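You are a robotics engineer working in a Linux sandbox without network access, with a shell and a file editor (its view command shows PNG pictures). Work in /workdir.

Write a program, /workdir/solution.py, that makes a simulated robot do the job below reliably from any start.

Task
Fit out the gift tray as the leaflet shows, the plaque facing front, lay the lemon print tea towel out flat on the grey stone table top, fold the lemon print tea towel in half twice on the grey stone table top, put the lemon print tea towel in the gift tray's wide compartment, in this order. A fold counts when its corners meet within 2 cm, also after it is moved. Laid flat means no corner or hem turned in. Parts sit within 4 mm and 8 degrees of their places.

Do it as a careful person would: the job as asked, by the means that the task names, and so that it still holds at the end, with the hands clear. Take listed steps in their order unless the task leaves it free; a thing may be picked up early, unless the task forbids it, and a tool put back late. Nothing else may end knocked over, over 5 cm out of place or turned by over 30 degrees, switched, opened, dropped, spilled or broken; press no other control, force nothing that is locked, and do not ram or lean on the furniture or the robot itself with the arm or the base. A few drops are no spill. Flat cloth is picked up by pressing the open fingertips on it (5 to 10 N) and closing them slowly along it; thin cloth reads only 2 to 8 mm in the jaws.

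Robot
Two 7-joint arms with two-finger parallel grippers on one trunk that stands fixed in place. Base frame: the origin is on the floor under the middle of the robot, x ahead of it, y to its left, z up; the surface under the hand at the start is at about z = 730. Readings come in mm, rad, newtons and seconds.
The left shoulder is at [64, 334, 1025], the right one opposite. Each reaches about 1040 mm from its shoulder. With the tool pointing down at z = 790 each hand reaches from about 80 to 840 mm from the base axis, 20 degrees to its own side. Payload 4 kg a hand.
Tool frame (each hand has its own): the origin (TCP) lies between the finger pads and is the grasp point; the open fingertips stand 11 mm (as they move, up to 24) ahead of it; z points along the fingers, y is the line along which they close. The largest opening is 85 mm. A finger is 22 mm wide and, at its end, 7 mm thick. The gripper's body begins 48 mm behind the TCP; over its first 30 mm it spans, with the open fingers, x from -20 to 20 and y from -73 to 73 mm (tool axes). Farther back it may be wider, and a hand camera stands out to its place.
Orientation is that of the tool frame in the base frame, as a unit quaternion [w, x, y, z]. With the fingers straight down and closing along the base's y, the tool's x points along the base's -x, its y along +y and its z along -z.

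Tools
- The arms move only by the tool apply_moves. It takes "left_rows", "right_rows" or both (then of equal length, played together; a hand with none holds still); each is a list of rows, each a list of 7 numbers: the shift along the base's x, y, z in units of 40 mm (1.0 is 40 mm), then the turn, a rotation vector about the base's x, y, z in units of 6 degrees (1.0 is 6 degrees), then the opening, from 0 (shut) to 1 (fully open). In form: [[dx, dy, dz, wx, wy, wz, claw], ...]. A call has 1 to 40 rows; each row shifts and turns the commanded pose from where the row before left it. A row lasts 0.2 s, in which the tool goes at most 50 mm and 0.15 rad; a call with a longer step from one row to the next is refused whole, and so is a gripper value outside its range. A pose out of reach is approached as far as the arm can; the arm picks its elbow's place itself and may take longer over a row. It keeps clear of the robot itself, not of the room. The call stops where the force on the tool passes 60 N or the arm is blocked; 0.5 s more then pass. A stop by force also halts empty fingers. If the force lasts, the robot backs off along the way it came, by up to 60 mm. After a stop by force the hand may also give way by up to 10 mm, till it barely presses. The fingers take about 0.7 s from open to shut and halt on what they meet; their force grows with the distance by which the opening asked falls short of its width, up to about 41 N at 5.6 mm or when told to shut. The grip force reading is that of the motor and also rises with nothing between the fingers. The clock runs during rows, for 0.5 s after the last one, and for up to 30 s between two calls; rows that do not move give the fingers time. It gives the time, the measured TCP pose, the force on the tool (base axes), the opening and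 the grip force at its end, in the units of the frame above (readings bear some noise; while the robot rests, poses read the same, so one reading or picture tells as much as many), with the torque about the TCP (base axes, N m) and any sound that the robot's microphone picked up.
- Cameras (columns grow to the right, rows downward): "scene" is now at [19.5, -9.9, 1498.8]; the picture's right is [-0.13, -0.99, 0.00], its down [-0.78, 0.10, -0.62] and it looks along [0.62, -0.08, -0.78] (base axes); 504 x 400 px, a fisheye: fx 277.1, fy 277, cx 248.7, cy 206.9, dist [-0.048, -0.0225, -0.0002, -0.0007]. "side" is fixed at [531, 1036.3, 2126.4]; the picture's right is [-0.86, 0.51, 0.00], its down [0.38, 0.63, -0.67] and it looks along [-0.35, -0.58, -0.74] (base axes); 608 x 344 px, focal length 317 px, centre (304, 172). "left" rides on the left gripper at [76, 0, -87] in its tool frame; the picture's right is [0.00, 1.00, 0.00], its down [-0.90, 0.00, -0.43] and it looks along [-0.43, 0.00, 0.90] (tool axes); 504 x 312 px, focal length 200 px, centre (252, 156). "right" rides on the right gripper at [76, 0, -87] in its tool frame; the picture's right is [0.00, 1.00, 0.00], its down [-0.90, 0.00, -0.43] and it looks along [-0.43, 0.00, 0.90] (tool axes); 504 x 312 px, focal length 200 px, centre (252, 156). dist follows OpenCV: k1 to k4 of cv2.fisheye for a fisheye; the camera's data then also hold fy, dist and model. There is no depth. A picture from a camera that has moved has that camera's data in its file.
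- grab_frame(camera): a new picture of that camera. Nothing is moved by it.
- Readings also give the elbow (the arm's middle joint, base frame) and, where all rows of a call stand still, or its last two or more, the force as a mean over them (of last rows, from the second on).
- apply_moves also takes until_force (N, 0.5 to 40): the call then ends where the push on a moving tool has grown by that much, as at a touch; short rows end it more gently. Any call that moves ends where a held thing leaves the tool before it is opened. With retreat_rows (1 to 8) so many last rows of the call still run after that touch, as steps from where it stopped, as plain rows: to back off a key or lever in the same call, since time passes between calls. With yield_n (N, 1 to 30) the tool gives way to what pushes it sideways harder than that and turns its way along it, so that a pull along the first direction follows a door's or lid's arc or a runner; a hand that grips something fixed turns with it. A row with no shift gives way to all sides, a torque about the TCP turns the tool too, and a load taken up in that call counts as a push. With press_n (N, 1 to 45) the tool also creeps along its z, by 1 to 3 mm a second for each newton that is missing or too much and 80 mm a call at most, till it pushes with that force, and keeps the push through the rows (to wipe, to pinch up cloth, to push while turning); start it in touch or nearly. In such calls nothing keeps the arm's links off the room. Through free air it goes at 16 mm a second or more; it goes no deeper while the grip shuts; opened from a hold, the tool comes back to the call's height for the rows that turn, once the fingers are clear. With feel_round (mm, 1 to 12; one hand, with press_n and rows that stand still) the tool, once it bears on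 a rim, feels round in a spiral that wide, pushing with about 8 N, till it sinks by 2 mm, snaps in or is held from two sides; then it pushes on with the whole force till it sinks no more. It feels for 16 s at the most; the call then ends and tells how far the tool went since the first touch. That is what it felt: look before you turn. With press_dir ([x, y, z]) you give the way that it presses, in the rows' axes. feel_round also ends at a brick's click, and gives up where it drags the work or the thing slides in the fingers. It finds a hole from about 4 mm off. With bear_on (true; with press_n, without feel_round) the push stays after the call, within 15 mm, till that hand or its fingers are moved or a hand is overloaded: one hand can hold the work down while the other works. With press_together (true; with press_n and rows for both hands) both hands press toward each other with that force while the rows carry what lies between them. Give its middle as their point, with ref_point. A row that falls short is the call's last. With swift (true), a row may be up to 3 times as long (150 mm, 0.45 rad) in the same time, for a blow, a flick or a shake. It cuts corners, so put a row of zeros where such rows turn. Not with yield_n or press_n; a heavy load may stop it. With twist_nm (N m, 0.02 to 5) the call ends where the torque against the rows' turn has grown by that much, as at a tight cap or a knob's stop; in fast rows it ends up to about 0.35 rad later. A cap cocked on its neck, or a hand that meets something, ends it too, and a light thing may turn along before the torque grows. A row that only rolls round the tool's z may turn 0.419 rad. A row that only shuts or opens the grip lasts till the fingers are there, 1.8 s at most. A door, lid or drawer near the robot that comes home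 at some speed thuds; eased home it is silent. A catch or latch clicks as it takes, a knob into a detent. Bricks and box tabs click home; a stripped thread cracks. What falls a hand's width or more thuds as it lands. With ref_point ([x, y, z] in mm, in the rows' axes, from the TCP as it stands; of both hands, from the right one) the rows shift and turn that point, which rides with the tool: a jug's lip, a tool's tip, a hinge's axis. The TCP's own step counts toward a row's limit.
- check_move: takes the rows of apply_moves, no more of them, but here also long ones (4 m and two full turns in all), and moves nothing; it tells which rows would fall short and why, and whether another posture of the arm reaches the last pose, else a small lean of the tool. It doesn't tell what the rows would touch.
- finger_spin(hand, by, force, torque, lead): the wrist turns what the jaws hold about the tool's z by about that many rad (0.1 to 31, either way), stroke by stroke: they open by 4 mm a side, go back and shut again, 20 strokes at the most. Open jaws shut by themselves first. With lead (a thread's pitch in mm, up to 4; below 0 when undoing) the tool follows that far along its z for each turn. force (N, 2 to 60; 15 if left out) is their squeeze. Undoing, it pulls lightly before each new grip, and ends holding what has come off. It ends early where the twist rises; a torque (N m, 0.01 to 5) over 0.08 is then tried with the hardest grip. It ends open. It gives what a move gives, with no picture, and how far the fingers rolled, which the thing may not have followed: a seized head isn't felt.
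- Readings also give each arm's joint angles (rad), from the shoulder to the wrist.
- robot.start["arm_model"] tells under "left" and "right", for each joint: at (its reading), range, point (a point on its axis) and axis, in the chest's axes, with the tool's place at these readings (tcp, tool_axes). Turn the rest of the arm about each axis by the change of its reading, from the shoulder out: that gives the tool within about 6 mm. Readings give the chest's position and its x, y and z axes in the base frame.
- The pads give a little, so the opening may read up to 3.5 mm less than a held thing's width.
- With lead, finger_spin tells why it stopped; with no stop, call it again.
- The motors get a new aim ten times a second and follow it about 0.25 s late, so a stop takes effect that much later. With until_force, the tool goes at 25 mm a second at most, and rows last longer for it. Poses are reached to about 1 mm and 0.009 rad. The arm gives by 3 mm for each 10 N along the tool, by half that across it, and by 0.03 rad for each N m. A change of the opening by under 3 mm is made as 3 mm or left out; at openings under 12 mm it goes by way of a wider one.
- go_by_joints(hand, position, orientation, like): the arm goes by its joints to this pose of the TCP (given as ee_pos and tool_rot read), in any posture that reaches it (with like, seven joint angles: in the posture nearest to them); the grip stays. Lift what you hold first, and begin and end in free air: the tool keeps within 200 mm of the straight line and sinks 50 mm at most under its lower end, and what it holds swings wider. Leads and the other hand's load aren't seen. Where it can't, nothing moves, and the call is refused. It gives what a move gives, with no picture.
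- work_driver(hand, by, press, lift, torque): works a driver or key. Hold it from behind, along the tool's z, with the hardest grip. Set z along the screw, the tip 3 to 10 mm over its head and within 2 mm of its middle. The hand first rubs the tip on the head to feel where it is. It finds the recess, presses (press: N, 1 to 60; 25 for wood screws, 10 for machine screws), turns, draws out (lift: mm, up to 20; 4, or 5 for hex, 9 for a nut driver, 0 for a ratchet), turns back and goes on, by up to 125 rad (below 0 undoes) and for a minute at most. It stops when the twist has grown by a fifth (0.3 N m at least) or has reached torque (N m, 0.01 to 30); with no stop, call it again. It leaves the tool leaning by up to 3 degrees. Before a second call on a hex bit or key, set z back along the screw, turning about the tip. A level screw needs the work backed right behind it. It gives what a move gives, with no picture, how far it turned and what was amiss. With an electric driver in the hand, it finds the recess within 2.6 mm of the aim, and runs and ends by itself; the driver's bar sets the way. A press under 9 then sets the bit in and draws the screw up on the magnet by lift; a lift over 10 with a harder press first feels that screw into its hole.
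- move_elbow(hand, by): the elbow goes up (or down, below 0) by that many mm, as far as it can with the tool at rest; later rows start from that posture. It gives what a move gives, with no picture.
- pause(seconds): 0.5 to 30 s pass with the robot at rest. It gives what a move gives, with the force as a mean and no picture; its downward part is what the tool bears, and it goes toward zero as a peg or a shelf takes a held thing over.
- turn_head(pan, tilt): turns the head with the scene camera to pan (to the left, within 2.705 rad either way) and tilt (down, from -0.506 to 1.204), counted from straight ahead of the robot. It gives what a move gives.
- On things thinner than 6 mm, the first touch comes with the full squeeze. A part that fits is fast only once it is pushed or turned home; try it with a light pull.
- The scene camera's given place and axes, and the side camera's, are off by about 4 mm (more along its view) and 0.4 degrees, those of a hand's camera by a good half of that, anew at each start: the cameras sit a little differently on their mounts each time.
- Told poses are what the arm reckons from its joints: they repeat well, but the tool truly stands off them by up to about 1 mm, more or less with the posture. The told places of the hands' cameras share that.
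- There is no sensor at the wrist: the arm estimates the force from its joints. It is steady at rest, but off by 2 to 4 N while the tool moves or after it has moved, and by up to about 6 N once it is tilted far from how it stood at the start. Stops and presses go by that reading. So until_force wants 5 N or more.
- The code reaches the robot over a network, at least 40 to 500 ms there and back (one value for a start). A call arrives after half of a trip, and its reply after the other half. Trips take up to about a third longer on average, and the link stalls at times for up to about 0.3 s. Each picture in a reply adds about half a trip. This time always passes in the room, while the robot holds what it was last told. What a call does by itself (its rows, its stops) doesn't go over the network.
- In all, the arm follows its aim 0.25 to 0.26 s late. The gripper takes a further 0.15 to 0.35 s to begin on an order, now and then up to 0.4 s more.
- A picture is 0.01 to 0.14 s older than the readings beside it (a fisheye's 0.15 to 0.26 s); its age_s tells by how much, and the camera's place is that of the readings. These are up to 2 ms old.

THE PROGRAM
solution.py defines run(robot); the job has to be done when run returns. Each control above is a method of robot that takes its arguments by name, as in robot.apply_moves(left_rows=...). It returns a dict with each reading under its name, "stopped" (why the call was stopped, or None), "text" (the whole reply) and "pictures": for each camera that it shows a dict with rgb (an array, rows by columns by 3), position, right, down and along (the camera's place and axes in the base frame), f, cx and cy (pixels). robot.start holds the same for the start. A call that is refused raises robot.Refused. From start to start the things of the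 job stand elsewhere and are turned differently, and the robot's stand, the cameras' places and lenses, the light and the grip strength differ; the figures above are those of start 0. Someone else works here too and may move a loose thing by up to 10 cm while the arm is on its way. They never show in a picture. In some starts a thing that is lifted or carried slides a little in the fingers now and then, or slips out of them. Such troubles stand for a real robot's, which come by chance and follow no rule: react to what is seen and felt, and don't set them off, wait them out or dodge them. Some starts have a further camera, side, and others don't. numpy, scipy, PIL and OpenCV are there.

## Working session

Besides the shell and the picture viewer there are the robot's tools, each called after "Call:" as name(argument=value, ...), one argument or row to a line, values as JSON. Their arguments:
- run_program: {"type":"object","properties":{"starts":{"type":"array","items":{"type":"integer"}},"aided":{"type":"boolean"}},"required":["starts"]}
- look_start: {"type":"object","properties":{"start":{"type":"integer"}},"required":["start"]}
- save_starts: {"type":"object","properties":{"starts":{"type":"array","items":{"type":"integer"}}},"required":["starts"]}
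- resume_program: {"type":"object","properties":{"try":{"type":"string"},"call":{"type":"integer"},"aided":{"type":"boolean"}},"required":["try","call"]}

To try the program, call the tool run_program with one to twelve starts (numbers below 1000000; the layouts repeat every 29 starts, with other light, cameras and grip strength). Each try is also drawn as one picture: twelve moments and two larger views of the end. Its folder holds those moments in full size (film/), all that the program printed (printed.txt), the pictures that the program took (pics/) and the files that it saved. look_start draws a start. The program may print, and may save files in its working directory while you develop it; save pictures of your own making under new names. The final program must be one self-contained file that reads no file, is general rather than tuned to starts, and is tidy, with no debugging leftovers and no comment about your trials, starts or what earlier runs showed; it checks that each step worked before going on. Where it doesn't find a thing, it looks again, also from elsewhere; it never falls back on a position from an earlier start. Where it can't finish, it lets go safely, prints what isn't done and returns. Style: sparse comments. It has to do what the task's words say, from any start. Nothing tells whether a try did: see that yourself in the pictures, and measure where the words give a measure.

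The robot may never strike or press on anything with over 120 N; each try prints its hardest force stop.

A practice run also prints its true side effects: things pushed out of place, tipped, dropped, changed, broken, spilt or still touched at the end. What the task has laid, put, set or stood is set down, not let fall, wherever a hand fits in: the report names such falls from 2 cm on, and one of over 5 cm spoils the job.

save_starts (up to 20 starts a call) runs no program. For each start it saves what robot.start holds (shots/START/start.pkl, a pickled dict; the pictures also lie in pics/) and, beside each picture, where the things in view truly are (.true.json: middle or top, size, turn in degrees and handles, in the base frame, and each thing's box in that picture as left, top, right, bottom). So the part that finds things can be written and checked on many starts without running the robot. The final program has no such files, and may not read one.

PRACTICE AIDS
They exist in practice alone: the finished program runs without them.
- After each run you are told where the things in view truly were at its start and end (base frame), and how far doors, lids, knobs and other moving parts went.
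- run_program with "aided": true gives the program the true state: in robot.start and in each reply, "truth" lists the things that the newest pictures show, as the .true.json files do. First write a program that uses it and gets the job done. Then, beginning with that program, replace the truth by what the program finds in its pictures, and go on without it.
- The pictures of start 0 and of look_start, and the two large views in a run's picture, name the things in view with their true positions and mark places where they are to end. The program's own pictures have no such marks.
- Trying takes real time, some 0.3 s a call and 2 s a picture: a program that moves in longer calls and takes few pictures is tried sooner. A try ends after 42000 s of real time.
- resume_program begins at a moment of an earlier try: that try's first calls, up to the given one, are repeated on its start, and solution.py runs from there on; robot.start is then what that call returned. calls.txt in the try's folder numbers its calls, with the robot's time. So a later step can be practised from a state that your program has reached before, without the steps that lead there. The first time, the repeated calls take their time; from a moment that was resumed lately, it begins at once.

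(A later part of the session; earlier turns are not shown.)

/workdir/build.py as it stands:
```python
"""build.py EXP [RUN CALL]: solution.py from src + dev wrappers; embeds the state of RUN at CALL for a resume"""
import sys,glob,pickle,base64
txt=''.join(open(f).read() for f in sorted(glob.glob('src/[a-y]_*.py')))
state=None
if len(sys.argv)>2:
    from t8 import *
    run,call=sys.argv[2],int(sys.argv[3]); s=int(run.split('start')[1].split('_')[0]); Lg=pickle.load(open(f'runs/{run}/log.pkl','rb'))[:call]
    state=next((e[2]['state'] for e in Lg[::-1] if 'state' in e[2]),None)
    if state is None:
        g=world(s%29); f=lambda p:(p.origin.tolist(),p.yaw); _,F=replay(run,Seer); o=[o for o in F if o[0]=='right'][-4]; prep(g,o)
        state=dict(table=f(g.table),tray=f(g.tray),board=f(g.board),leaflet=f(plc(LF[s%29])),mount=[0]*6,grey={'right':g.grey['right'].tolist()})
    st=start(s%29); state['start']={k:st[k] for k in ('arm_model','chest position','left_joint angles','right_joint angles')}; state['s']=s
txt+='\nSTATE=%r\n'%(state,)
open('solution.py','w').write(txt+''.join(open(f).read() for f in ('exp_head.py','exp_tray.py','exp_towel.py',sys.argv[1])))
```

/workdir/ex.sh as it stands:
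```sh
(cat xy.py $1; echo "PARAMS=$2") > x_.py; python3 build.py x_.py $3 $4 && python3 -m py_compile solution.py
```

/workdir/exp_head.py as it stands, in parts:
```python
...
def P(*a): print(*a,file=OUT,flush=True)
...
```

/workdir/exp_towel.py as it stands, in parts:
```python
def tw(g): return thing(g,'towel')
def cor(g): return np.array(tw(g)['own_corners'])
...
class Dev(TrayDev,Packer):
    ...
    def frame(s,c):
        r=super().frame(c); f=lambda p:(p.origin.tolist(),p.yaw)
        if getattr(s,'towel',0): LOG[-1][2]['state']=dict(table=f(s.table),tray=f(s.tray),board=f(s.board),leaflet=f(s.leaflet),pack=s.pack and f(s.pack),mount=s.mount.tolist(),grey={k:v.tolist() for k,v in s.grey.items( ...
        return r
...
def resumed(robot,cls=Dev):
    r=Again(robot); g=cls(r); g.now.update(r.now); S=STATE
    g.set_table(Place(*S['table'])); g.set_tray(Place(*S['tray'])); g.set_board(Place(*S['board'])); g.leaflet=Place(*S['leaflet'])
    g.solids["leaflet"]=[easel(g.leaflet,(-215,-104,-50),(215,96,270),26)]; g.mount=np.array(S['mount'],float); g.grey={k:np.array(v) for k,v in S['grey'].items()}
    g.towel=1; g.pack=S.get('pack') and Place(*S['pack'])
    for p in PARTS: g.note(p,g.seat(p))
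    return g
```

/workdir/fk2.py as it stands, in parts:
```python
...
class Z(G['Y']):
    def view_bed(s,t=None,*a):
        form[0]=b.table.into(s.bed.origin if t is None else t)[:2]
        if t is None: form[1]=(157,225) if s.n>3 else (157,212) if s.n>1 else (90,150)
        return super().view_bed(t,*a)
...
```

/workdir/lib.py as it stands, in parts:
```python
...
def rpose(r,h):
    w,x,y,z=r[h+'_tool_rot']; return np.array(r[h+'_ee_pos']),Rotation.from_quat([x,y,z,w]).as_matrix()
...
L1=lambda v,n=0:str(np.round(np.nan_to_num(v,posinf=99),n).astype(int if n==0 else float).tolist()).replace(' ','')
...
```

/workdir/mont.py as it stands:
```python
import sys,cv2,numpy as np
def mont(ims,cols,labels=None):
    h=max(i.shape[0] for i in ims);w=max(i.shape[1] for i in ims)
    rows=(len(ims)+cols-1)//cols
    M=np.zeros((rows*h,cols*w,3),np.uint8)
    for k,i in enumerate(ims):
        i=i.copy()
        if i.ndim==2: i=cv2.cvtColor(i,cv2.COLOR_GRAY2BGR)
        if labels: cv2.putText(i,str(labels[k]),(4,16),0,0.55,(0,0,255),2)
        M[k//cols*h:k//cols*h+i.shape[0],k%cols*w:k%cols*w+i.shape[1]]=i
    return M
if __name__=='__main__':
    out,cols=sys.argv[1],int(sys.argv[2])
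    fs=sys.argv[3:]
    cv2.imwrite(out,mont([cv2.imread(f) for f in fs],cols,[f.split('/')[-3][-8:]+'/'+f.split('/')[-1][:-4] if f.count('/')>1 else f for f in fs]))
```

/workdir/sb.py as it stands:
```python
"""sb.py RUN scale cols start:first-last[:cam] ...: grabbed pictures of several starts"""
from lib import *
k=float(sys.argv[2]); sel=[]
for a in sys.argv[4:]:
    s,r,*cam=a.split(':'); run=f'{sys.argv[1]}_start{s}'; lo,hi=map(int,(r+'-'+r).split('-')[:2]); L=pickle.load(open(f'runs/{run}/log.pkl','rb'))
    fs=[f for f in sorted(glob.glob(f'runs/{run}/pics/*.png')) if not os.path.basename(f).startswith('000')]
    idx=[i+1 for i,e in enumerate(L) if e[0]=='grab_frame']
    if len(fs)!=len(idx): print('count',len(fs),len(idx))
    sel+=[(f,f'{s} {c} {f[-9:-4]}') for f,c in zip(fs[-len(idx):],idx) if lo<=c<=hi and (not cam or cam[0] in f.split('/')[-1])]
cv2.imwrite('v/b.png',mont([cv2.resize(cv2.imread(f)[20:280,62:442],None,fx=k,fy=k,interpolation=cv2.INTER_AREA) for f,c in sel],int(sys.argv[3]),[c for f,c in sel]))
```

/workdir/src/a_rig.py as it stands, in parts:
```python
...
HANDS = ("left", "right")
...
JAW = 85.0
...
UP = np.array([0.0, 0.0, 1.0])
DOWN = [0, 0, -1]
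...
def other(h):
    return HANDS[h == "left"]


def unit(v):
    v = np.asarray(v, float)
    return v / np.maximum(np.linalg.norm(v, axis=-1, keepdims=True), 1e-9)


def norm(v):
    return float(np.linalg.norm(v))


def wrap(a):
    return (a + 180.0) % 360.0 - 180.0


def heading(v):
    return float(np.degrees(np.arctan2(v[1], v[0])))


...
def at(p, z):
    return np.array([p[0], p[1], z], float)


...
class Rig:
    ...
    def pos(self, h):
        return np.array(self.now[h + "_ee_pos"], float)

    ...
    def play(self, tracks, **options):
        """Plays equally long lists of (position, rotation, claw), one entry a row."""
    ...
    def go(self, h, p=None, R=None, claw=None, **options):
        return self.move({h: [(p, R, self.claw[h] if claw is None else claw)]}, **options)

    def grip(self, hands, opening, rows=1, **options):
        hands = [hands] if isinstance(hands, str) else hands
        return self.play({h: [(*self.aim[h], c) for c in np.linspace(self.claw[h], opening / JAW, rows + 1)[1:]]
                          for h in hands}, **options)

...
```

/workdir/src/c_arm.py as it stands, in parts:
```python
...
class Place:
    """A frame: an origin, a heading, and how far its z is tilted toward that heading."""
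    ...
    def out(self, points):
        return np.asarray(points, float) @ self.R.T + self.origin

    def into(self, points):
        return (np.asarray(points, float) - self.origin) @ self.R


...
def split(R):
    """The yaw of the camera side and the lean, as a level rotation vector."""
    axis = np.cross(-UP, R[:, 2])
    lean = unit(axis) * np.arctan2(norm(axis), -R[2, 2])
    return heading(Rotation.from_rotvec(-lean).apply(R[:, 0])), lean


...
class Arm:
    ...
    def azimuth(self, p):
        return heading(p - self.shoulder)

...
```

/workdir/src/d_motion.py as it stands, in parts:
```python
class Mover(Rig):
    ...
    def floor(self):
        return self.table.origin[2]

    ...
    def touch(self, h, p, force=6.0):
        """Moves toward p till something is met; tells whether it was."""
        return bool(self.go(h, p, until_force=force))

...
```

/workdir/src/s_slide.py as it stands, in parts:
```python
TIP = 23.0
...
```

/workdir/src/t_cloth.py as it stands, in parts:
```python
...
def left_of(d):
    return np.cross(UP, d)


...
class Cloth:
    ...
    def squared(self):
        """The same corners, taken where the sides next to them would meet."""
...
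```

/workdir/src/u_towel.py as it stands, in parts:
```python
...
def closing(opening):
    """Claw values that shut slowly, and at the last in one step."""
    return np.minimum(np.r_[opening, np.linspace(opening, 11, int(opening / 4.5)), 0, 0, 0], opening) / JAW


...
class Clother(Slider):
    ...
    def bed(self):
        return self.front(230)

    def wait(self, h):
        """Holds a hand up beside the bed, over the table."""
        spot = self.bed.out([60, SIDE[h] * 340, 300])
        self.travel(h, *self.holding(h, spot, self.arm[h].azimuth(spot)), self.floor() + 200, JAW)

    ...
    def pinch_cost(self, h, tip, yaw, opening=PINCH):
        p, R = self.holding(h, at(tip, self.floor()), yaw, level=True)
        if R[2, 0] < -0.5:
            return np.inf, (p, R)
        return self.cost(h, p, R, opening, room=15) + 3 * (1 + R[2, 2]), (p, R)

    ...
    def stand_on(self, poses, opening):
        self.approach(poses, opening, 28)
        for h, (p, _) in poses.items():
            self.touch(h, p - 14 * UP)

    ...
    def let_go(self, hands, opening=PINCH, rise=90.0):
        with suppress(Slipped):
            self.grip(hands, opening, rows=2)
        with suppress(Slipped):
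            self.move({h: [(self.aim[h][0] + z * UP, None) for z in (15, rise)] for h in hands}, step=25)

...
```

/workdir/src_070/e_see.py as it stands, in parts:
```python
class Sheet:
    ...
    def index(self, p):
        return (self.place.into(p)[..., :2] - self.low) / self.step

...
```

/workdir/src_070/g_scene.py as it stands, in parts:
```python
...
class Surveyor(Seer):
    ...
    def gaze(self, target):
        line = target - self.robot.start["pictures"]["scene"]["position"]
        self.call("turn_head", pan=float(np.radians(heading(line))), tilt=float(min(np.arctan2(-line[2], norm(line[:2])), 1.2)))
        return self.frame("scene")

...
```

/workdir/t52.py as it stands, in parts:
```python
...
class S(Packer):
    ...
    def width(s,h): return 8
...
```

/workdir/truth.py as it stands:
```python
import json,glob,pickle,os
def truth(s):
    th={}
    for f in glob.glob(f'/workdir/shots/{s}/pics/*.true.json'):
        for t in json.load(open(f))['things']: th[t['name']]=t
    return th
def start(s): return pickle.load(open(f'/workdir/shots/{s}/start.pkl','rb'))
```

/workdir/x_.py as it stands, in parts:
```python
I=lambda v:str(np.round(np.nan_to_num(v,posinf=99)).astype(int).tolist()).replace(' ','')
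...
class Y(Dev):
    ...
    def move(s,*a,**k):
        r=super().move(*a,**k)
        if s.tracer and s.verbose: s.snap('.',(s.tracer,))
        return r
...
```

```bash
cd /workdir && cat > x32.py <<'EOF'
def zs(g,h,m): g.frame(h); g.gaze(g.bed.origin); P(m,I(g.table.into(cor(g))),'top',round(tw(g)['top_z']-730))
def ideal(c,p):
    q=c.squared(); k=np.linalg.norm(q-p,axis=1).argmin(); return q[k],unit(unit(q[k-1]-q[k])+unit(q[(k+1)%4]-q[k]))
def iron(g,tip,inward,force=8,rows=5,opening=0,shut=None):
    mid=10 if not opening else 15.5
    _,h,yaw=min((g.pinch_cost(h,tip+10*inward,heading(inward)+s)[0]+abs(wrap(heading(inward)+s-g.arm[h].azimuth(tip)))/200,h,heading(inward)+s) for h in HANDS for s in (90,-90))
    g.wait(other(h))
    p,R=g.pinch_cost(h,tip+(mid+35)*inward,yaw)[1]; g.stand_on({h:(p,R)},opening)
    q=g.aim[h][0]; g.move({h:[(q+4*UP,R),(q+4*UP-35*inward,R)]},step=8)
    g.play({h:[(*g.aim[h],g.claw[h])]*rows+([] if shut is None else [(*g.aim[h],c/JAW) for c in np.r_[np.linspace(opening,shut,4),shut,shut]])},press_n=force,press_dir=DOWN); g.frame(h); P('   pressed',h,g.width(h),I(g.table.into(cor(g))))
    if shut is not None: g.grip(h,opening)
    g.go(h,g.aim[h][0]+60*UP,step=20); return h
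@guarded
def run(robot):
    g=resumed(robot,Y); c=g.view_bed(); C=cor(g); A,B=ideal(c,C[3]),ideal(c,C[0]); P(I(g.table.into(A[0])),I(g.table.into(B[0])))
    zs(g,iron(g,*A),'iron3')
    zs(g,iron(g,*A,25,40),'iron3 long')
    zs(g,iron(g,*B),'iron0')
    zs(g,iron(g,*A,8,5,24,14),'crimp3 14')
    zs(g,iron(g,*A,8,5,24,0),'crimp3 0')
    g.view_bed()
EOF
./ex.sh x32.py "{}" 074_start181 397
```

```text
(no output)
```

Call:
resume_program(
  try="074_start181",
  call=397,
  aided=true,
)

```text
start 181: the program ran to its end; ended at 1057 s after 70 calls; force stops 0; side effects: none; picture: runs/075_start181/film.png
truly, at the start (base frame, mm): wooden gift tray middle [403.0, -730.0, 748.0], turned -7.0 degrees; tray divider middle [412.0, -18.0, 761.0], turned -85.0 degrees; blue gift cup middle [358.0, 23.0, 764.0], turned 141.0 degrees; yellow gift cup middle [416.0, 167.0, 749.0], turned -135.0 degrees; green gift cup middle [287.0, 165.0, 749.0], turned -33.0 degrees; citrus candle middle [484.0, 26.0, 764.0], turned -4.0 degrees; gift plaque middle [526.0, 79.0, 768.0], turned -85.0 degrees; lemon print tea towel middle [341.0, -320.0, 751.0], its own corners [[431.0, -318.0, 731.0], [328.0, -194.0, 731.0], [274.0, -433.0, 731.0], [440.0, -325.0, 749.0]], 28% lying open; grey stone table top top [597.0, -311.0, 730.0], turned 85.0 degrees; gift tray's wide compartment top [357.0, -724.0, 736.0], turned -7.0 degrees; cup board middle [407.0, 41.0, 740.0], turned -85.0 degrees
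truly, at the end (base frame, mm): wooden gift tray middle [403.0, -730.0, 748.0], turned -7.0 degrees; tray divider middle [457.0, -737.0, 759.0], turned -7.0 degrees; blue gift cup middle [490.0, -840.0, 764.0], turned -167.0 degrees; yellow gift cup middle [498.0, -783.0, 764.0], turned -141.0 degrees; green gift cup middle [505.0, -725.0, 764.0], turned 65.0 degrees; citrus candle middle [511.0, -667.0, 765.0], turned 63.0 degrees; gift plaque middle [517.0, -628.0, 768.0], turned -8.0 degrees; lemon print tea towel middle [461.0, -9.0, 731.0], its own corners [[611.0, 216.0, 735.0], [617.0, -228.0, 731.0], [311.0, -236.0, 731.0], [306.0, 207.0, 749.0]], 99% lying open; grey stone table top top [597.0, -311.0, 730.0], turned 85.0 degrees; gift tray's wide compartment top [357.0, -724.0, 736.0], turned -7.0 degrees; folded blue t-shirt middle [649.0, 512.0, 781.0], turned -94.0 degrees; folded blue t-shirt middle [649.0, 507.0, 761.0], turned -93.0 degrees; folded blue t-shirt middle [648.0, 513.0, 740.0], turned -96.0 degrees; terracotta tile middle [456.0, 537.0, 734.0], turned -95.0 degrees
```

```bash
cd /workdir; cat runs/075_start181/out.txt | cut -c1-200
```

```text
S1r a=0.99 n=4 [294, 445, 292, 439] [4, 8, 3, 7] hem=0.98 c=5 t=957 r=2838 [[377, 516, 8], [413, 73, 1], [115, 46, 1], [82, 478, 22]] 0.97 85.2 85.2
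[69,484,0] [380,518,0]
   pressed right 0.0 [[377,516,8],[413,73,1],[115,46,1],[70,489,0]]
iron3 [[377,516,8],[413,73,1],[115,46,1],[78,482,18]] top 18
   pressed right 0.0 [[378,517,8],[413,73,1],[115,46,1],[71,491,0]]
iron3 long [[378,517,8],[413,73,1],[115,46,1],[77,484,18]] top 18
   pressed left 0.0 [[380,517,0],[413,73,1],[115,46,1],[77,484,18]]
iron0 [[380,517,4],[413,73,1],[115,46,1],[77,484,18]] top 18
   pressed right 13.9 [[381,517,4],[414,74,1],[115,46,1],[77,487,0]]
crimp3 14 [[381,517,4],[414,74,1],[115,46,1],[79,484,18]] top 18
   pressed right 0.0 [[374,524,5],[415,82,1],[110,51,1],[81,485,1]]
crimp3 0 [[374,524,5],[415,82,1],[110,51,1],[71,492,19]] top 19
S2r a=1.00 n=4 [304, 443, 301, 442] [3, 7, 4, 4] hem=1.00 c=69 t=1057 r=3072 [[374, 524, 5], [415, 82, 1], [110, 51, 1], [71, 492, 19]] 0.99 84.9 85.2
```

```bash
cd /workdir && python3 sb.py 075 1.0 4 181:10-66:right
```

```text
count 20 19
```

View /workdir/v/b.png

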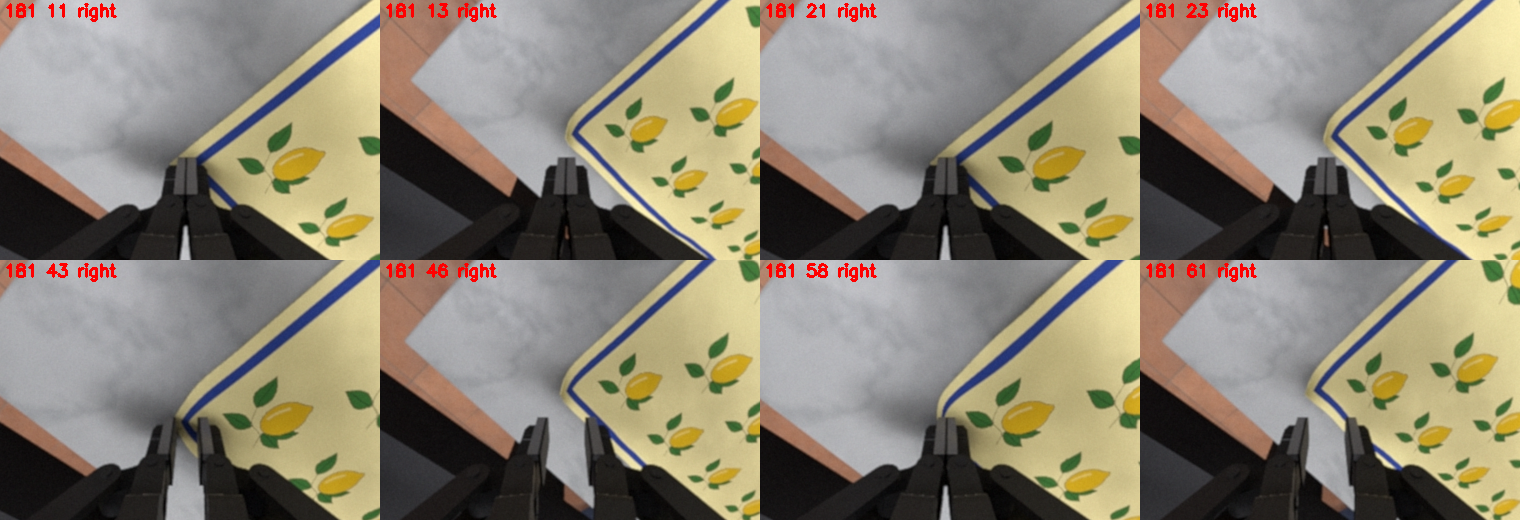

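```bash
cd /workdir && python3 - <<'EOF'
s=open('x32.py').read()
s=s.replace("if shut is not None: g.grip(h,opening)","if shut is not None and shut<opening: g.grip(h,opening)")
s=s[:s.index("    zs(g,iron(g,*A),'iron3')")]+"""    zs(g,iron(g,*A,8,5,24,31),'open 31')
    A=(at(cor(g)[3],g.floor())-6*A[1],A[1])
    zs(g,iron(g,*A,8,5,24,38),'open 38')
    c=g.view_bed(); A=ideal(c,C[3])
    zs(g,iron(g,*A,20,5,24,48),'open 48')
    zs(g,iron(g,*B,8,5,24,38),'B open 38')
    g.view_bed()
"""
open('x32.py','w').write(s)
EOF
./ex.sh x32.py "{}" 074_start181 397
```

```text
(no output)
```

Call:
resume_program(
  try="074_start181",
  call=397,
  aided=true,
)

```text
start 181: the program ran to its end; ended at 1015 s after 39 calls; force stops 0; side effects: none; picture: runs/076_start181/film.png
truly, at the start (base frame, mm): wooden gift tray middle [403.0, -730.0, 748.0], turned -7.0 degrees; tray divider middle [412.0, -18.0, 761.0], turned -85.0 degrees; blue gift cup middle [358.0, 23.0, 764.0], turned 141.0 degrees; yellow gift cup middle [416.0, 167.0, 749.0], turned -135.0 degrees; green gift cup middle [287.0, 165.0, 749.0], turned -33.0 degrees; citrus candle middle [484.0, 26.0, 764.0], turned -4.0 degrees; gift plaque middle [526.0, 79.0, 768.0], turned -85.0 degrees; lemon print tea towel middle [341.0, -320.0, 751.0], its own corners [[431.0, -318.0, 731.0], [328.0, -194.0, 731.0], [274.0, -433.0, 731.0], [440.0, -325.0, 749.0]], 28% lying open; grey stone table top top [597.0, -311.0, 730.0], turned 85.0 degrees; gift tray's wide compartment top [357.0, -724.0, 736.0], turned -7.0 degrees; cup board middle [407.0, 41.0, 740.0], turned -85.0 degrees
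truly, at the end (base frame, mm): wooden gift tray middle [403.0, -730.0, 748.0], turned -7.0 degrees; tray divider middle [457.0, -737.0, 759.0], turned -7.0 degrees; blue gift cup middle [490.0, -840.0, 764.0], turned -167.0 degrees; yellow gift cup middle [498.0, -783.0, 764.0], turned -141.0 degrees; green gift cup middle [505.0, -725.0, 764.0], turned 65.0 degrees; citrus candle middle [511.0, -667.0, 765.0], turned 63.0 degrees; gift plaque middle [517.0, -628.0, 768.0], turned -8.0 degrees; lemon print tea towel middle [462.0, -9.0, 731.0], its own corners [[611.0, 215.0, 738.0], [618.0, -230.0, 731.0], [313.0, -237.0, 731.0], [305.0, 205.0, 737.0]], 99% lying open; grey stone table top top [597.0, -311.0, 730.0], turned 85.0 degrees; gift tray's wide compartment top [357.0, -724.0, 736.0], turned -7.0 degrees; folded blue t-shirt middle [649.0, 512.0, 781.0], turned -94.0 degrees; folded blue t-shirt middle [649.0, 507.0, 761.0], turned -93.0 degrees; folded blue t-shirt middle [648.0, 513.0, 740.0], turned -96.0 degrees; terracotta tile middle [456.0, 537.0, 734.0], turned -95.0 degrees
```

```bash
cd /workdir; cat runs/076_start181/out.txt | cut -c1-200; python3 sb.py 076 1.0 4 181:10-50:right
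```

```text
S1r a=0.99 n=4 [294, 445, 297, 436] [3, 7, 3, 8] hem=0.99 c=5 t=957 r=13 [[377, 516, 8], [413, 73, 1], [115, 46, 1], [82, 478, 22]] 0.97 85.2 85.2
[70,484,0] [380,519,0]
   pressed right 31.6 [[377,516,8],[413,73,1],[115,46,1],[71,488,1]]
open 31 [[377,516,8],[413,73,1],[115,46,1],[79,483,19]] top 19
   pressed right 38.8 [[377,516,8],[413,73,1],[115,46,1],[86,483,19]]
open 38 [[377,516,8],[413,73,1],[115,46,1],[81,484,19]] top 19
S2r a=0.99 n=4 [295, 445, 298, 438] [3, 7, 3, 3] hem=0.99 c=31 t=996 r=111 [[377, 516, 8], [413, 73, 1], [115, 46, 1], [81, 484, 19]] 0.97 85.2 85.2
   pressed right 53.3 [[374,523,8],[416,80,1],[112,50,1],[83,483,0]]
  ! 38 ['stopped in row 3 (right hand): the held thing left the tool; the commanded pose is now the measured one']
, **options)
           ~~~~~~~~~^^^^^^^^^^^^^^^^^^^
  File "solution.py", line 129, in play
    raise Slipped("a thing slips out of the fingers")
<run_path>.Slipped: a thing slips out of the fingers

count 12 11
```

View /workdir/v/b.png

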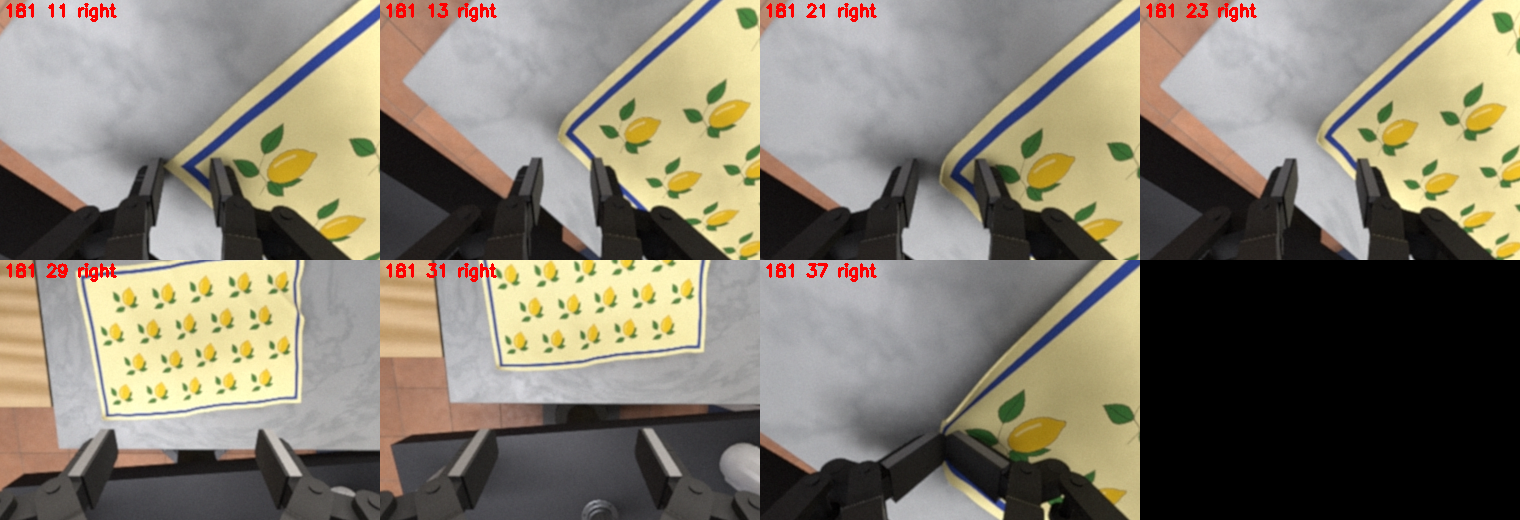

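```bash
cd /workdir && python3 - <<'EOF'
import pickle
L=pickle.load(open('runs/076_start181/log.pkl','rb'))
for i in list(range(8,13))+list(range(33,39)):
    n,a,r,_=L[i-1]
    print(i,n,{k:([round(x[6]*85) for x in v] if 'rows' in k else v) for k,v in a.items() if k!='press_dir'},r.get('right_ee_pos'),r.get('right_contact_force'),r.get('right_gripper_width'),r.get('right_grasp_force'))
EOF
ls runs/076_start181/film | tail -3
```

```text
8 apply_moves {'right_rows': [24], 'until_force': 6.0} [341.2, 164.9, 755.7] [0.5, -1.6, 2.6] 23.9 0.0
9 apply_moves {'right_rows': [24, 24, 24, 24, 24, 24]} [314.9, 188.4, 758.6] [1.0, -2.2, 1.6] 23.9 0.1
10 apply_moves {'right_rows': [24, 24, 24, 24, 24, 24, 26, 29, 31, 31, 31], 'press_n': 8} [315.6, 189.8, 754.6] [-0.2, -2.1, 7.1] 31.6 0.6
11 grab_frame {'camera': 'right'} None None None None
12 apply_moves {'right_rows': [31, 31, 31]} [315.3, 188.1, 811.0] [-0.6, -0.8, -0.2] 31.3 0.0
33 apply_moves {'right_rows': [85, 24, 24, 24, 24, 24, 24, 24, 24, 24, 24]} [343.3, 163.8, 776.7] [1.9, -1.3, 2.0] 24.5 0.0
34 apply_moves {'right_rows': [24], 'until_force': 6.0} [343.5, 163.6, 755.5] [0.1, -1.6, 1.8] 24.5 0.3
35 apply_moves {'right_rows': [24, 24, 24, 24, 24, 24]} [317.6, 187.7, 759.4] [-0.3, -1.8, 0.3] 24.5 0.1
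36 apply_moves {'right_rows': [24, 24, 24, 24, 24, 24, 32, 40, 48, 48, 48], 'press_n': 20} [318.7, 190.3, 740.1] [-1.0, -4.0, 15.6] 53.3 6.5
37 grab_frame {'camera': 'right'} None None None None
38 apply_moves {'right_rows': [48, 48, 48]} [318.6, 187.9, 789.3] [-0.5, -1.3, 0.0] 47.7 0.5
09_986s.png
10_1015s.png
11_1015s.png
```

```bash
cd /workdir && python3 - <<'EOF'
import pickle
for run in ('075_start181','076_start181'):
  L=pickle.load(open(f'runs/{run}/log.pkl','rb')); t=0
  for i,(n,a,r,_) in enumerate(L):
    t=r.get('time',t)
    o=[o for o in r.get('truth') or [] if 'towel' in o['name']]
    if o and i>7: print(i+1,t,o[0]['own_corners'][3][2]-730,o[0]['top_z']-730,end=' | ')
  print(t)
print(o or [ [k for k in o] for o in L[36][2]['truth'] if 'towel' in o['name']])
EOF
python3 -c "
import cv2; im=cv2.imread('/workdir/runs/076_start181/film.png'); print(im.shape); im=cv2.imread('/workdir/runs/076_start181/film/11_1015s.png'); print(im.shape)"; ls runs/076_start181
```

```text
9 966.4 7.0 13.0 | 10 968.1 0.0 13.0 | 11 968.1 0.0 13.0 | 12 969.6 18.0 18.0 | 13 969.6 19.0 19.0 | 14 971.3 18.0 18.0 | 15 971.3 18.0 18.0 | 16 972.8 18.0 18.0 | 17 974.3 18.0 18.0 | 18 976.4 19.0 19.0 | 19 978.4 7.0 13.0 | 20 987.1 0.0 13.0 | 21 987.1 0.0 13.0 | 22 988.7 18.0 18.0 | 23 988.7 18.0 18.0 | 24 990.2 18.0 18.0 | 25 990.2 18.0 18.0 | 26 995.0 18.0 18.0 | 27 995.8 18.0 18.0 | 28 997.1 18.0 18.0 | 29 999.7 18.0 18.0 | 30 1001.8 18.0 18.0 | 31 1003.7 18.0 18.0 | 32 1005.3 18.0 18.0 | 33 1005.3 18.0 18.0 | 34 1006.9 18.0 18.0 | 35 1006.9 18.0 18.0 | 36 1008.3 18.0 18.0 | 37 1008.3 18.0 18.0 | 38 1011.5 18.0 18.0 | 39 1015.8 18.0 18.0 | 40 1017.9 18.0 18.0 | 41 1019.7 4.0 13.0 | 42 1023.2 0.0 13.0 | 43 1023.2 0.0 13.0 | 44 1025.1 1.0 13.0 | 45 1026.4 18.0 18.0 | 46 1026.4 18.0 18.0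 | 47 1027.8 18.0 18.0 | 48 1027.8 18.0 18.0 | 49 1029.3 18.0 18.0 | 50 1030.2 18.0 18.0 | 51 1031.5 18.0 18.0 | 52 1032.9 18.0 18.0 | 53 1033.8 18.0 18.0 | 54 1035.0 18.0 18.0 | 55 1037.1 18.0 18.0 | 56 1039.0 4.0 13.0 | 57 1042.6 1.0 8.0 | 58 1042.6 1.0 8.0 | 59 1044.6 1.0 10.0 | 60 1045.8 18.0 18.0 | 61 1045.8 18.0 18.0 | 62 1047.3 19.0 19.0 | 63 1047.3 19.0 19.0 | 64 1049.2 19.0 19.0 | 65 1051.5 19.0 19.0 | 66 1054.3 19.0 19.0 | 67 1054.3 19.0 19.0 | 68 1056.9 19.0 19.0 | 69 1056.9 19.0 19.0 | 1056.9
9 966.3 3.0 13.0 | 10 969.3 1.0 13.0 | 11 969.3 1.0 13.0 | 12 970.9 19.0 19.0 | 13 970.9 19.0 19.0 | 14 972.5 19.0 19.0 | 15 972.5 19.0 19.0 | 16 974.1 19.0 19.0 | 17 975.7 19.0 19.0 | 18 977.7 19.0 19.0 | 19 979.6 5.0 13.0 | 20 983.2 19.0 19.0 | 21 983.2 19.0 19.0 | 22 984.8 19.0 19.0 | 23 984.8 19.0 19.0 | 24 986.2 19.0 19.0 | 25 986.2 19.0 19.0 | 26 988.1 19.0 19.0 | 27 990.4 19.0 19.0 | 28 993.3 19.0 19.0 | 29 993.3 19.0 19.0 | 30 995.9 19.0 19.0 | 31 995.9 19.0 19.0 | 32 998.1 19.0 19.0 | 33 1000.9 19.0 19.0 | 34 1002.8 19.0 19.0 | 35 1004.7 5.0 13.0 | 36 1013.5 0.0 16.0 | 37 1013.5 0.0 16.0 | 38 1015.0 7.0 8.0 | 1015.0
[{'name': 'lemon print tea towel', 'centre': [462.0, -9.0, 731.0], 'corners': [[305.0, 205.0, 737.0], [313.0, -237.0, 731.0], [618.0, -230.0, 731.0], [611.0, 215.0, 738.0]], 'top_z': 738.0, 'own_corners': [[611.0, 215.0, 738.0], [618.0, -230.0, 731.0], [313.0, -237.0, 731.0], [305.0, 205.0, 737.0]], 'lies_open': 0.99}]
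(1000, 1280, 3)
(400, 640, 3)
calls.txt
cloth_01.png
cloth_02.png
film
film.png
log.pkl
out.txt
pics
printed.txt
solution.py
```

```bash
cd /workdir && cat > t62.py <<'EOF'
import re,sys,glob,numpy as np
for d in sorted(glob.glob('runs/*_start*')):
    try: lines=open(d+'/out.txt').read().split('\n')
    except Exception: continue
    prev=None
    for l in lines:
        m=re.match(r'S(\d+)r .*?c=(\d+).*?(\[\[.*\]\]) ([\d.]+)',l)
        if not m: continue
        try: c=np.array(eval(m[3]),float)
        except Exception: continue
        if c.shape!=(4,3): continue
        o=float(m[4])
        if prev is not None and prev[1]>0.95 and 0.47<o<0.56:
            p=prev[0]; sg='+' if np.cross(p[2]-p[0],p[3]-p[1])[2]>0 else '-'
            print(d[5:].replace('_start','/'),m[2],sg,p[:,2].astype(int).tolist(),[round(np.linalg.norm(c[i]-c[i+1])) for i in (0,2)],c[:,2].astype(int).tolist(),end=' | ')
        prev=(c,o)
EOF
python3 t62.py | tr -d ' ' | sed 's/|/ | /g'
```

```text
022/58283+[6,1,1,1][10,2][1,4,2,1] | 022/62287+[1,4,1,4][5,5][3,1,1,5] | 022/66297+[1,3,4,3][5,6][2,1,1,4] | 022/76385+[1,2,1,1][3,7][2,1,1,3] | 022/86351+[1,1,1,1][5,2][1,2,3,1] | 023/103340+[1,6,2,11][10,24][1,8,4,1] | 023/99349+[4,1,8,1][33,10][1,4,1,3] | 035/128391+[1,2,5,11][16,20][2,1,1,13] | 035/129307+[1,4,3,1][15,13][1,6,4,1] | 035/130362+[1,1,2,1][5,5][1,1,8,5] | 035/132395-[1,1,1,1][11,10][1,1,2,1] | 035/133335+[1,2,1,2][9,5][4,3,3,1] | 035/134386+[1,19,1,1][24,7][1,22,3,1] | 035/137291-[10,2,3,1][16,19][3,1,1,2] | 035/139301-[1,1,1,1][6,9][3,3,2,1] | 043/6658+[1,5,3,3][4,5][3,1,1,4] | 044/6633+[1,5,3,3][3,4][2,1,1,4] | 045/6635+[1,5,4,3][5,5][2,1,1,4] | 046/6631+[1,5,3,3][2,5][2,1,1,4] | 047/6634+[1,5,3,3][5,5][4,1,1,4] | 048/6636+[1,4,3,3][5,5][3,1,1,4] | 049/6633+[1,5,3,3][6,6][2,1,1,4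] | 070/145404-[2,12,1,1][15,8][3,15,3,1] | 070/145691-[2,8,1,1][11,5][1,10,7,4] | 070/147294+[1,6,1,2][15,18][1,7,3,1] | 070/147688-[3,1,1,1][14,11][3,1,1,5] | 070/149288+[1,14,1,6][236,231][1,14,1,5] | 070/150490-[1,7,1,1][10,10][3,8,4,2] | 070/150741+[4,1,3,12][11,26][1,3,13,1] | 070/151317-[1,1,1,1][8,10][1,3,3,1] | 070/151638+[1,1,4,1][5,5][1,1,1,1] | 070/151804-[4,15,1,15][10,34][1,8,1,1] | 070/152295+[1,1,1,6][7,9][1,2,1,9] | 070/153344-[1,1,1,1][7,9][1,2,2,1] | 070/155335+[11,5,1,4][16,13][1,8,1,1] | 074/181415-[8,1,1,22][9,32][1,3,1,1] | 074/182605+[1,18,1,1][27,4][5,21,5,3] | 074/183401+[6,13,1,1][11,7][9,1,1,3] | 074/183613+[7,2,1,24][8,27][1,6,2,1] | 074/185276+[1,1,1,4][4,13][2,1,1,5] | 074/186309-[1,1,8,1][33,6][1,1,1,3] | 074/186541-[1,15,8,1][31,8][1,1,1,3] | 074/187326+[1,1,1,11][5,13][1,1,6,1] | 074/188338-[1,1,1,1][7,6][1,1,2,1] | 074/190314-[1,1,1,2][11,10][2,1,1,5] | 074/191332-[1,1,1,1][6,3][2,1,1,3] | 074/192397-[1,1,1,1][14,22][3,1,1,2] | 074/192569+[6,2,1,1][8,9][7,1,1,1] | 
```

```bash
cd /workdir && cat > x33.py <<'EOF'
def st(g,k=3): return '%s/%d'%(I(g.table.into(cor(g)[k])),tw(g)['top_z']-730)
def crimp(g,opening,cover,force,k=3,h='right',slow=1):
    C=cor(g); inward=unit(at(unit(C[k-1]-C[k])+unit(C[(k+1)%4]-C[k]),0)); z=C[k][2]-731; tip=at(C[k],g.floor())-inward*min(z*z/27,17)
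    yaw=min((heading(inward)+s for s in (90,-90)),key=lambda y:abs(wrap(y-g.arm[h].azimuth(tip))))
    p,R=g.pinch_cost(h,tip+(cover+opening/2+30)*inward,yaw)[1]; g.stand_on({h:(p,R)},opening)
    q=at(p,g.aim[h][0][2]); g.move({h:[(q+4*UP,R),(q+4*UP-27*inward,R)]},step=8)
    c=(g.pos(h)-cor(g)[k])@inward-opening/2; q=g.aim[h][0]+(cover-c)*inward; g.go(h,q); g.touch(h,q-14*UP)
    c=g.pos(h)-cor(g)[k]; out=['cover %.1f side %.1f'%(c@inward-opening/2,c@left_of(inward)),st(g,k)]
    with suppress(Slipped):
        g.play({h:[(at(q,g.aim[h][0][2]),R,c) for c in np.repeat(closing(opening),slow)]},press_n=force,press_dir=DOWN)
    out+=[st(g,k),g.width(h)]; g.frame(h)
    g.let_go([h],opening,40); P(opening,cover,force,*out,st(g,k)); return cor(g)[k][2]-730
@guarded
def run(robot):
    g=resumed(robot,Y); g.frame('right')
    for a in PARAMS:
        if crimp(g,*a)<10: break
EOF
./ex.sh x33.py "[(24,4,4),(24,4,13),(36,3,8),(46,3,8),(28,2,8),(58,3,8)]" 074_start181 397
```

```text
(no output)
```

Call:
resume_program(
  try="074_start181",
  call=397,
  aided=true,
)

```text
start 181: the program ran to its end; ended at 1027 s after 31 calls; force stops 0; side effects: none; picture: runs/077_start181/film.png
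truly, at the start (base frame, mm): wooden gift tray middle [403.0, -730.0, 748.0], turned -7.0 degrees; tray divider middle [412.0, -18.0, 761.0], turned -85.0 degrees; blue gift cup middle [358.0, 23.0, 764.0], turned 141.0 degrees; yellow gift cup middle [416.0, 167.0, 749.0], turned -135.0 degrees; green gift cup middle [287.0, 165.0, 749.0], turned -33.0 degrees; citrus candle middle [484.0, 26.0, 764.0], turned -4.0 degrees; gift plaque middle [526.0, 79.0, 768.0], turned -85.0 degrees; lemon print tea towel middle [341.0, -320.0, 751.0], its own corners [[431.0, -318.0, 731.0], [328.0, -194.0, 731.0], [274.0, -433.0, 731.0], [440.0, -325.0, 749.0]], 28% lying open; grey stone table top top [597.0, -311.0, 730.0], turned 85.0 degrees; gift tray's wide compartment top [357.0, -724.0, 736.0], turned -7.0 degrees; cup board middle [407.0, 41.0, 740.0], turned -85.0 degrees
truly, at the end (base frame, mm): wooden gift tray middle [403.0, -730.0, 748.0], turned -7.0 degrees; tray divider middle [457.0, -737.0, 759.0], turned -7.0 degrees; blue gift cup middle [490.0, -840.0, 764.0], turned -167.0 degrees; yellow gift cup middle [498.0, -783.0, 764.0], turned -141.0 degrees; green gift cup middle [505.0, -725.0, 764.0], turned 65.0 degrees; citrus candle middle [511.0, -667.0, 765.0], turned 63.0 degrees; gift plaque middle [517.0, -628.0, 768.0], turned -8.0 degrees; lemon print tea towel middle [450.0, 4.0, 731.0], its own corners [[597.0, 230.0, 738.0], [611.0, -213.0, 731.0], [304.0, -226.0, 731.0], [293.0, 219.0, 736.0]], 99% lying open; grey stone table top top [597.0, -311.0, 730.0], turned 85.0 degrees; gift tray's wide compartment top [357.0, -724.0, 736.0], turned -7.0 degrees; folded blue t-shirt middle [649.0, 512.0, 781.0], turned -94.0 degrees; folded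 blue t-shirt middle [649.0, 507.0, 761.0], turned -93.0 degrees; terracotta tile middle [456.0, 537.0, 734.0], turned -95.0 degrees; folded blue t-shirt middle [648.0, 513.0, 740.0], turned -96.0 degrees
```

```bash
cd /workdir; cat runs/077_start181/out.txt | cut -c1-200
```

```text
24 4 4 cover 5.4 side 0.7 [69,488,1]/13 [77,480,1]/11 1.2 [72,484,19]/19
24 4 13 cover 6.4 side -0.7 [64,491,1]/11 [74,485,0]/8 1.2 [65,490,19]/19
36 3 8 cover 3.4 side -1.3 [58,497,1]/8 [73,489,0]/13 2.5 [57,503,6]/8
```

```bash
cd /workdir && python3 - <<'EOF'
s=open('x33.py').read()
s=s[:s.index('@guarded')]+'''def recurl(g,k=3,h='right'):
    C=cor(g); inward=unit(at(unit(C[k-1]-C[k])+unit(C[(k+1)%4]-C[k]),0)); tip=at(C[k],g.floor())
    yaw=min((heading(inward)+s for s in (90,-90)),key=lambda y:abs(wrap(y-g.arm[h].azimuth(tip))))
    p,R=g.pinch_cost(h,tip-16*inward,yaw)[1]; g.stand_on({h:(p,R)},0); q=g.aim[h][0]
    g.move({h:[(q+3*UP,R),(q+3*UP+11*inward,R),(q+12*UP+20*inward,R),(q+8*UP+30*inward,R),(q+5*UP+40*inward,R)]},step=5); g.touch(h,g.aim[h][0]-12*UP); a=st(g,k); g.go(h,g.aim[h][0]+40*UP,step=15); P('  recurl',a,st(g,k)); return cor(g)[k][2]-730
@guarded
def run(robot):
    g=resumed(robot,Y); g.frame('right')
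    for a in PARAMS:
        if crimp(g,*a)<12 and recurl(g)<12 and recurl(g)<12: break
'''
open('x33.py','w').write(s)
EOF
./ex.sh x33.py "[(36,6,8),(42,3,8),(42,7,8),(32,4,8),(48,4,8),(36,2,8)]" 074_start181 397
```

```text
(no output)
```

Call:
resume_program(
  try="074_start181",
  call=397,
  aided=true,
)

```text
start 181: the program ran to its end; ended at 1181 s after 103 calls; force stops 0; side effects: none; picture: runs/078_start181/film.png
truly, at the start (base frame, mm): wooden gift tray middle [403.0, -730.0, 748.0], turned -7.0 degrees; tray divider middle [412.0, -18.0, 761.0], turned -85.0 degrees; blue gift cup middle [358.0, 23.0, 764.0], turned 141.0 degrees; yellow gift cup middle [416.0, 167.0, 749.0], turned -135.0 degrees; green gift cup middle [287.0, 165.0, 749.0], turned -33.0 degrees; citrus candle middle [484.0, 26.0, 764.0], turned -4.0 degrees; gift plaque middle [526.0, 79.0, 768.0], turned -85.0 degrees; lemon print tea towel middle [341.0, -320.0, 751.0], its own corners [[431.0, -318.0, 731.0], [328.0, -194.0, 731.0], [274.0, -433.0, 731.0], [440.0, -325.0, 749.0]], 28% lying open; grey stone table top top [597.0, -311.0, 730.0], turned 85.0 degrees; gift tray's wide compartment top [357.0, -724.0, 736.0], turned -7.0 degrees; cup board middle [407.0, 41.0, 740.0], turned -85.0 degrees
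truly, at the end (base frame, mm): wooden gift tray middle [403.0, -730.0, 748.0], turned -7.0 degrees; tray divider middle [457.0, -737.0, 759.0], turned -7.0 degrees; blue gift cup middle [490.0, -840.0, 764.0], turned -167.0 degrees; yellow gift cup middle [498.0, -783.0, 764.0], turned -141.0 degrees; green gift cup middle [505.0, -725.0, 764.0], turned 65.0 degrees; citrus candle middle [511.0, -667.0, 765.0], turned 63.0 degrees; gift plaque middle [517.0, -628.0, 768.0], turned -8.0 degrees; lemon print tea towel middle [413.0, 51.0, 731.0], its own corners [[552.0, 282.0, 738.0], [581.0, -160.0, 731.0], [276.0, -184.0, 731.0], [255.0, 252.0, 741.0]], 98% lying open; grey stone table top top [597.0, -311.0, 730.0], turned 85.0 degrees; gift tray's wide compartment top [357.0, -724.0, 736.0], turned -7.0 degrees; folded blue t-shirt middle [649.0, 512.0, 781.0], turned -94.0 degrees; folded blue t-shirt middle [649.0, 507.0, 761.0], turned -93.0 degrees; terracotta tile middle [456.0, 537.0, 734.0], turned -95.0 degrees; folded blue t-shirt middle [648.0, 513.0, 740.0], turned -96.0 degrees
```

```bash
cd /workdir; cat runs/078_start181/out.txt | cut -c1-200
```

```text
36 6 8 cover 7.1 side 0.6 [69,488,0]/13 [83,477,0]/13 2.5 [68,488,1]/10
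  recurl [75,482,4]/15 [64,489,6]/8
  recurl [88,470,2]/13 [69,485,13]/13
42 3 8 cover 3.2 side -0.9 [62,492,1]/8 [80,480,0]/16 2.8 [60,496,4]/13
  recurl [84,477,1]/17 [61,495,13]/13
42 7 8 cover 10.1 side -1.1 [52,503,0]/8 [69,493,0]/15 2.8 [43,510,7]/10
  recurl [69,490,1]/15 [48,505,13]/13
32 4 8 cover 4.7 side -0.6 [39,513,0]/8 [52,505,0]/14 2.5 [34,517,5]/11
  recurl [62,496,3]/15 [39,513,12]/12
48 4 8 cover 5.6 side -0.5 [30,521,0]/8 [48,509,0]/15 2.8 [28,522,1]/14
  recurl [38,517,6]/15 [22,526,5]/12
  recurl [51,507,3]/15 [26,523,12]/12
36 2 8 cover 5.2 side -2.4 [15,535,1]/8 [30,525,0]/14 2.8 [13,536,4]/13
  recurl [40,516,3]/16 [17,532,11]/12
  recurl [43,515,2]/15 [17,533,11]/12
```

```bash
cd /workdir && cat > t63.py <<'EOF'
"""t63.py RUN_startN first last: true corners and fingertips per call, in the frame of the last pack"""
from lib import *
L=pickle.load(open(f'runs/{sys.argv[1]}/log.pkl','rb')); a,b=int(sys.argv[2]),int(sys.argv[3])
S=next((e[2]['state'] for e in L[b-1:] if 'state' in e[2]),{}); fr=Place(*(S.get(sys.argv[4] if len(sys.argv)>4 else 'pack') or ([0,0,730],0)))
for i in range(a,b+1):
    n,ar,r,_=L[i-1]; o=[o for o in r.get('truth') or [] if 'towel' in o['name']]
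    if n=='apply_moves' and o:
        tips=[(lambda p,R:fr.into(p+TIP*R[:,2]))(*rpose(r,h)) for h in HANDS]
        print(i,''.join(k[0]+str(len(v)) if 'rows' in k else k[0].upper() for k,v in ar.items()),L1(fr.into(o[0]['own_corners'])),L1(tips),r['left_gripper_width'],r['right_gripper_width'])
EOF
python3 t63.py 074_start186 298 305; python3 t63.py 023_start99 339 345; python3 t63.py 074_start191 396 413 tray
```

```text
298 l40r40 [[-205,152,-13],[-171,152,1],[-150,-151,4],[-201,-154,1]] [[-138,138,185],[-139,-137,183]] 2.7 2.7
299 l14r14 [[-122,161,1],[-99,138,1],[-116,-158,1],[-122,-156,3]] [[88,137,3],[86,-136,4]] 2.7 2.7
300 l2r2 [[-126,160,1],[-101,138,1],[-121,-156,1],[-127,-154,3]] [[89,137,4],[87,-136,4]] 25.5 26.1
301 l4r4 [[-126,160,1],[-101,138,1],[-121,-156,1],[-127,-154,3]] [[86,138,91],[85,-137,90]] 25.5 26.1
302 l3r3 [[-126,160,1],[-101,138,1],[-121,-156,1],[-127,-154,3]] [[111,245,106],[60,-244,104]] 25.5 26.1
303 l17 [[-126,160,1],[-101,138,1],[-121,-156,1],[-127,-154,3]] [[160,418,297],[60,-244,104]] 85.2 26.1
304 r14 [[-126,160,1],[-101,138,1],[-121,-156,1],[-127,-154,3]] [[160,417,297],[-64,10,247]] 85.2 85.2
305 r1 [[-126,160,1],[-101,138,1],[-121,-156,1],[-127,-154,3]] [[160,417,297],[-57,-15,267]] 85.2 85.2
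340 l2r2 [[277,108,1],[304,90,4],[592,129,1],[584,133,3]] [[324,-95,3],[582,-80,4]] 25.5 26.1
341 l4r4 [[277,108,1],[304,90,4],[592,129,1],[584,134,3]] [[324,-94,92],[582,-82,89]] 25.5 26.1
342 r11 [[277,108,1],[304,90,4],[592,129,1],[584,134,3]] [[324,-94,92],[528,-337,294]] 25.5 85.3
343 r1 [[277,108,1],[304,90,4],[592,129,1],[584,134,3]] [[324,-94,91],[503,-333,274]] 25.5 85.3
344 r3 [[277,108,1],[304,90,4],[592,129,1],[584,134,3]] [[324,-94,92],[531,-336,299]] 25.5 85.3
345 l16 [[277,108,1],[304,90,4],[592,129,1],[584,134,3]] [[487,346,296],[531,-336,300]] 85.3 85.3
396 r3 [[-481,-89,3],[-480,-85,1],[-473,-86,13],[-482,-79,7]] [[-467,40,57],[-411,99,13]] 68.4 4.8
397 l4 [[-481,-89,3],[-480,-85,1],[-474,-85,12],[-483,-78,7]] [[-420,32,27],[-410,100,13]] 85.2 4.8
398 r4 [[-481,-90,3],[-480,-85,1],[-473,-82,7],[-482,-78,6]] [[-420,32,27],[-415,84,64]] 85.2 3.1
399 l5 [[-481,-77,3],[-479,-74,1],[-472,-75,6],[-481,-69,6]] [[-379,28,28],[-415,84,64]] 68.4 3.1
400 l8r8 [[-481,-79,2],[-479,-76,1],[-473,-75,9],[-482,-69,8]] [[-394,28,21],[-411,100,13]] 36.5 3.1
401 r1U [[-481,-79,2],[-478,-76,1],[-473,-74,9],[-482,-68,8]] [[-394,28,20],[-411,100,11]] 36.5 3.1
402 l11 [[-476,-85,15],[-477,-80,2],[-468,-76,26],[-474,-71,29]] [[-440,-62,19],[-411,99,11]] 33.1 3.1
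403 l8 [[-478,-82,16],[-482,-77,2],[-470,-74,27],[-476,-70,31]] [[-448,-59,11],[-411,99,11]] 4.1 3.1
407 l30r30 [[-18,-108,218],[-85,-85,8],[-16,-97,225],[-22,-94,230]] [[0,-74,209],[1,89,211]] 3.6 2.9
408 l17r17 [[-111,-109,38],[-85,-85,7],[-107,-98,46],[-113,-96,52]] [[-94,-74,30],[-95,89,30]] 3.6 2.9
409 l8 [[-131,-99,7],[-85,-85,7],[-120,-91,15],[-131,-87,12]] [[-132,-80,90],[-95,89,30]] 25.7 2.9
410 l2r2 [[-131,-100,7],[-85,-85,7],[-119,-92,12],[-131,-88,12]] [[-131,-81,90],[-95,90,31]] 43.7 43.9
411 l4r4 [[-131,-100,7],[-85,-85,7],[-119,-92,12],[-131,-88,12]] [[-132,-81,179],[-94,89,120]] 43.7 43.9
412 l6r6 [[-131,-100,7],[-85,-85,7],[-119,-92,12],[-131,-88,12]] [[-241,-82,109],[16,90,111]] 43.7 43.9
413 l17 [[-131,-100,7],[-85,-85,7],[-119,-92,12],[-131,-88,12]] [[-763,37,298],[15,90,111]] 84.7 43.9
```

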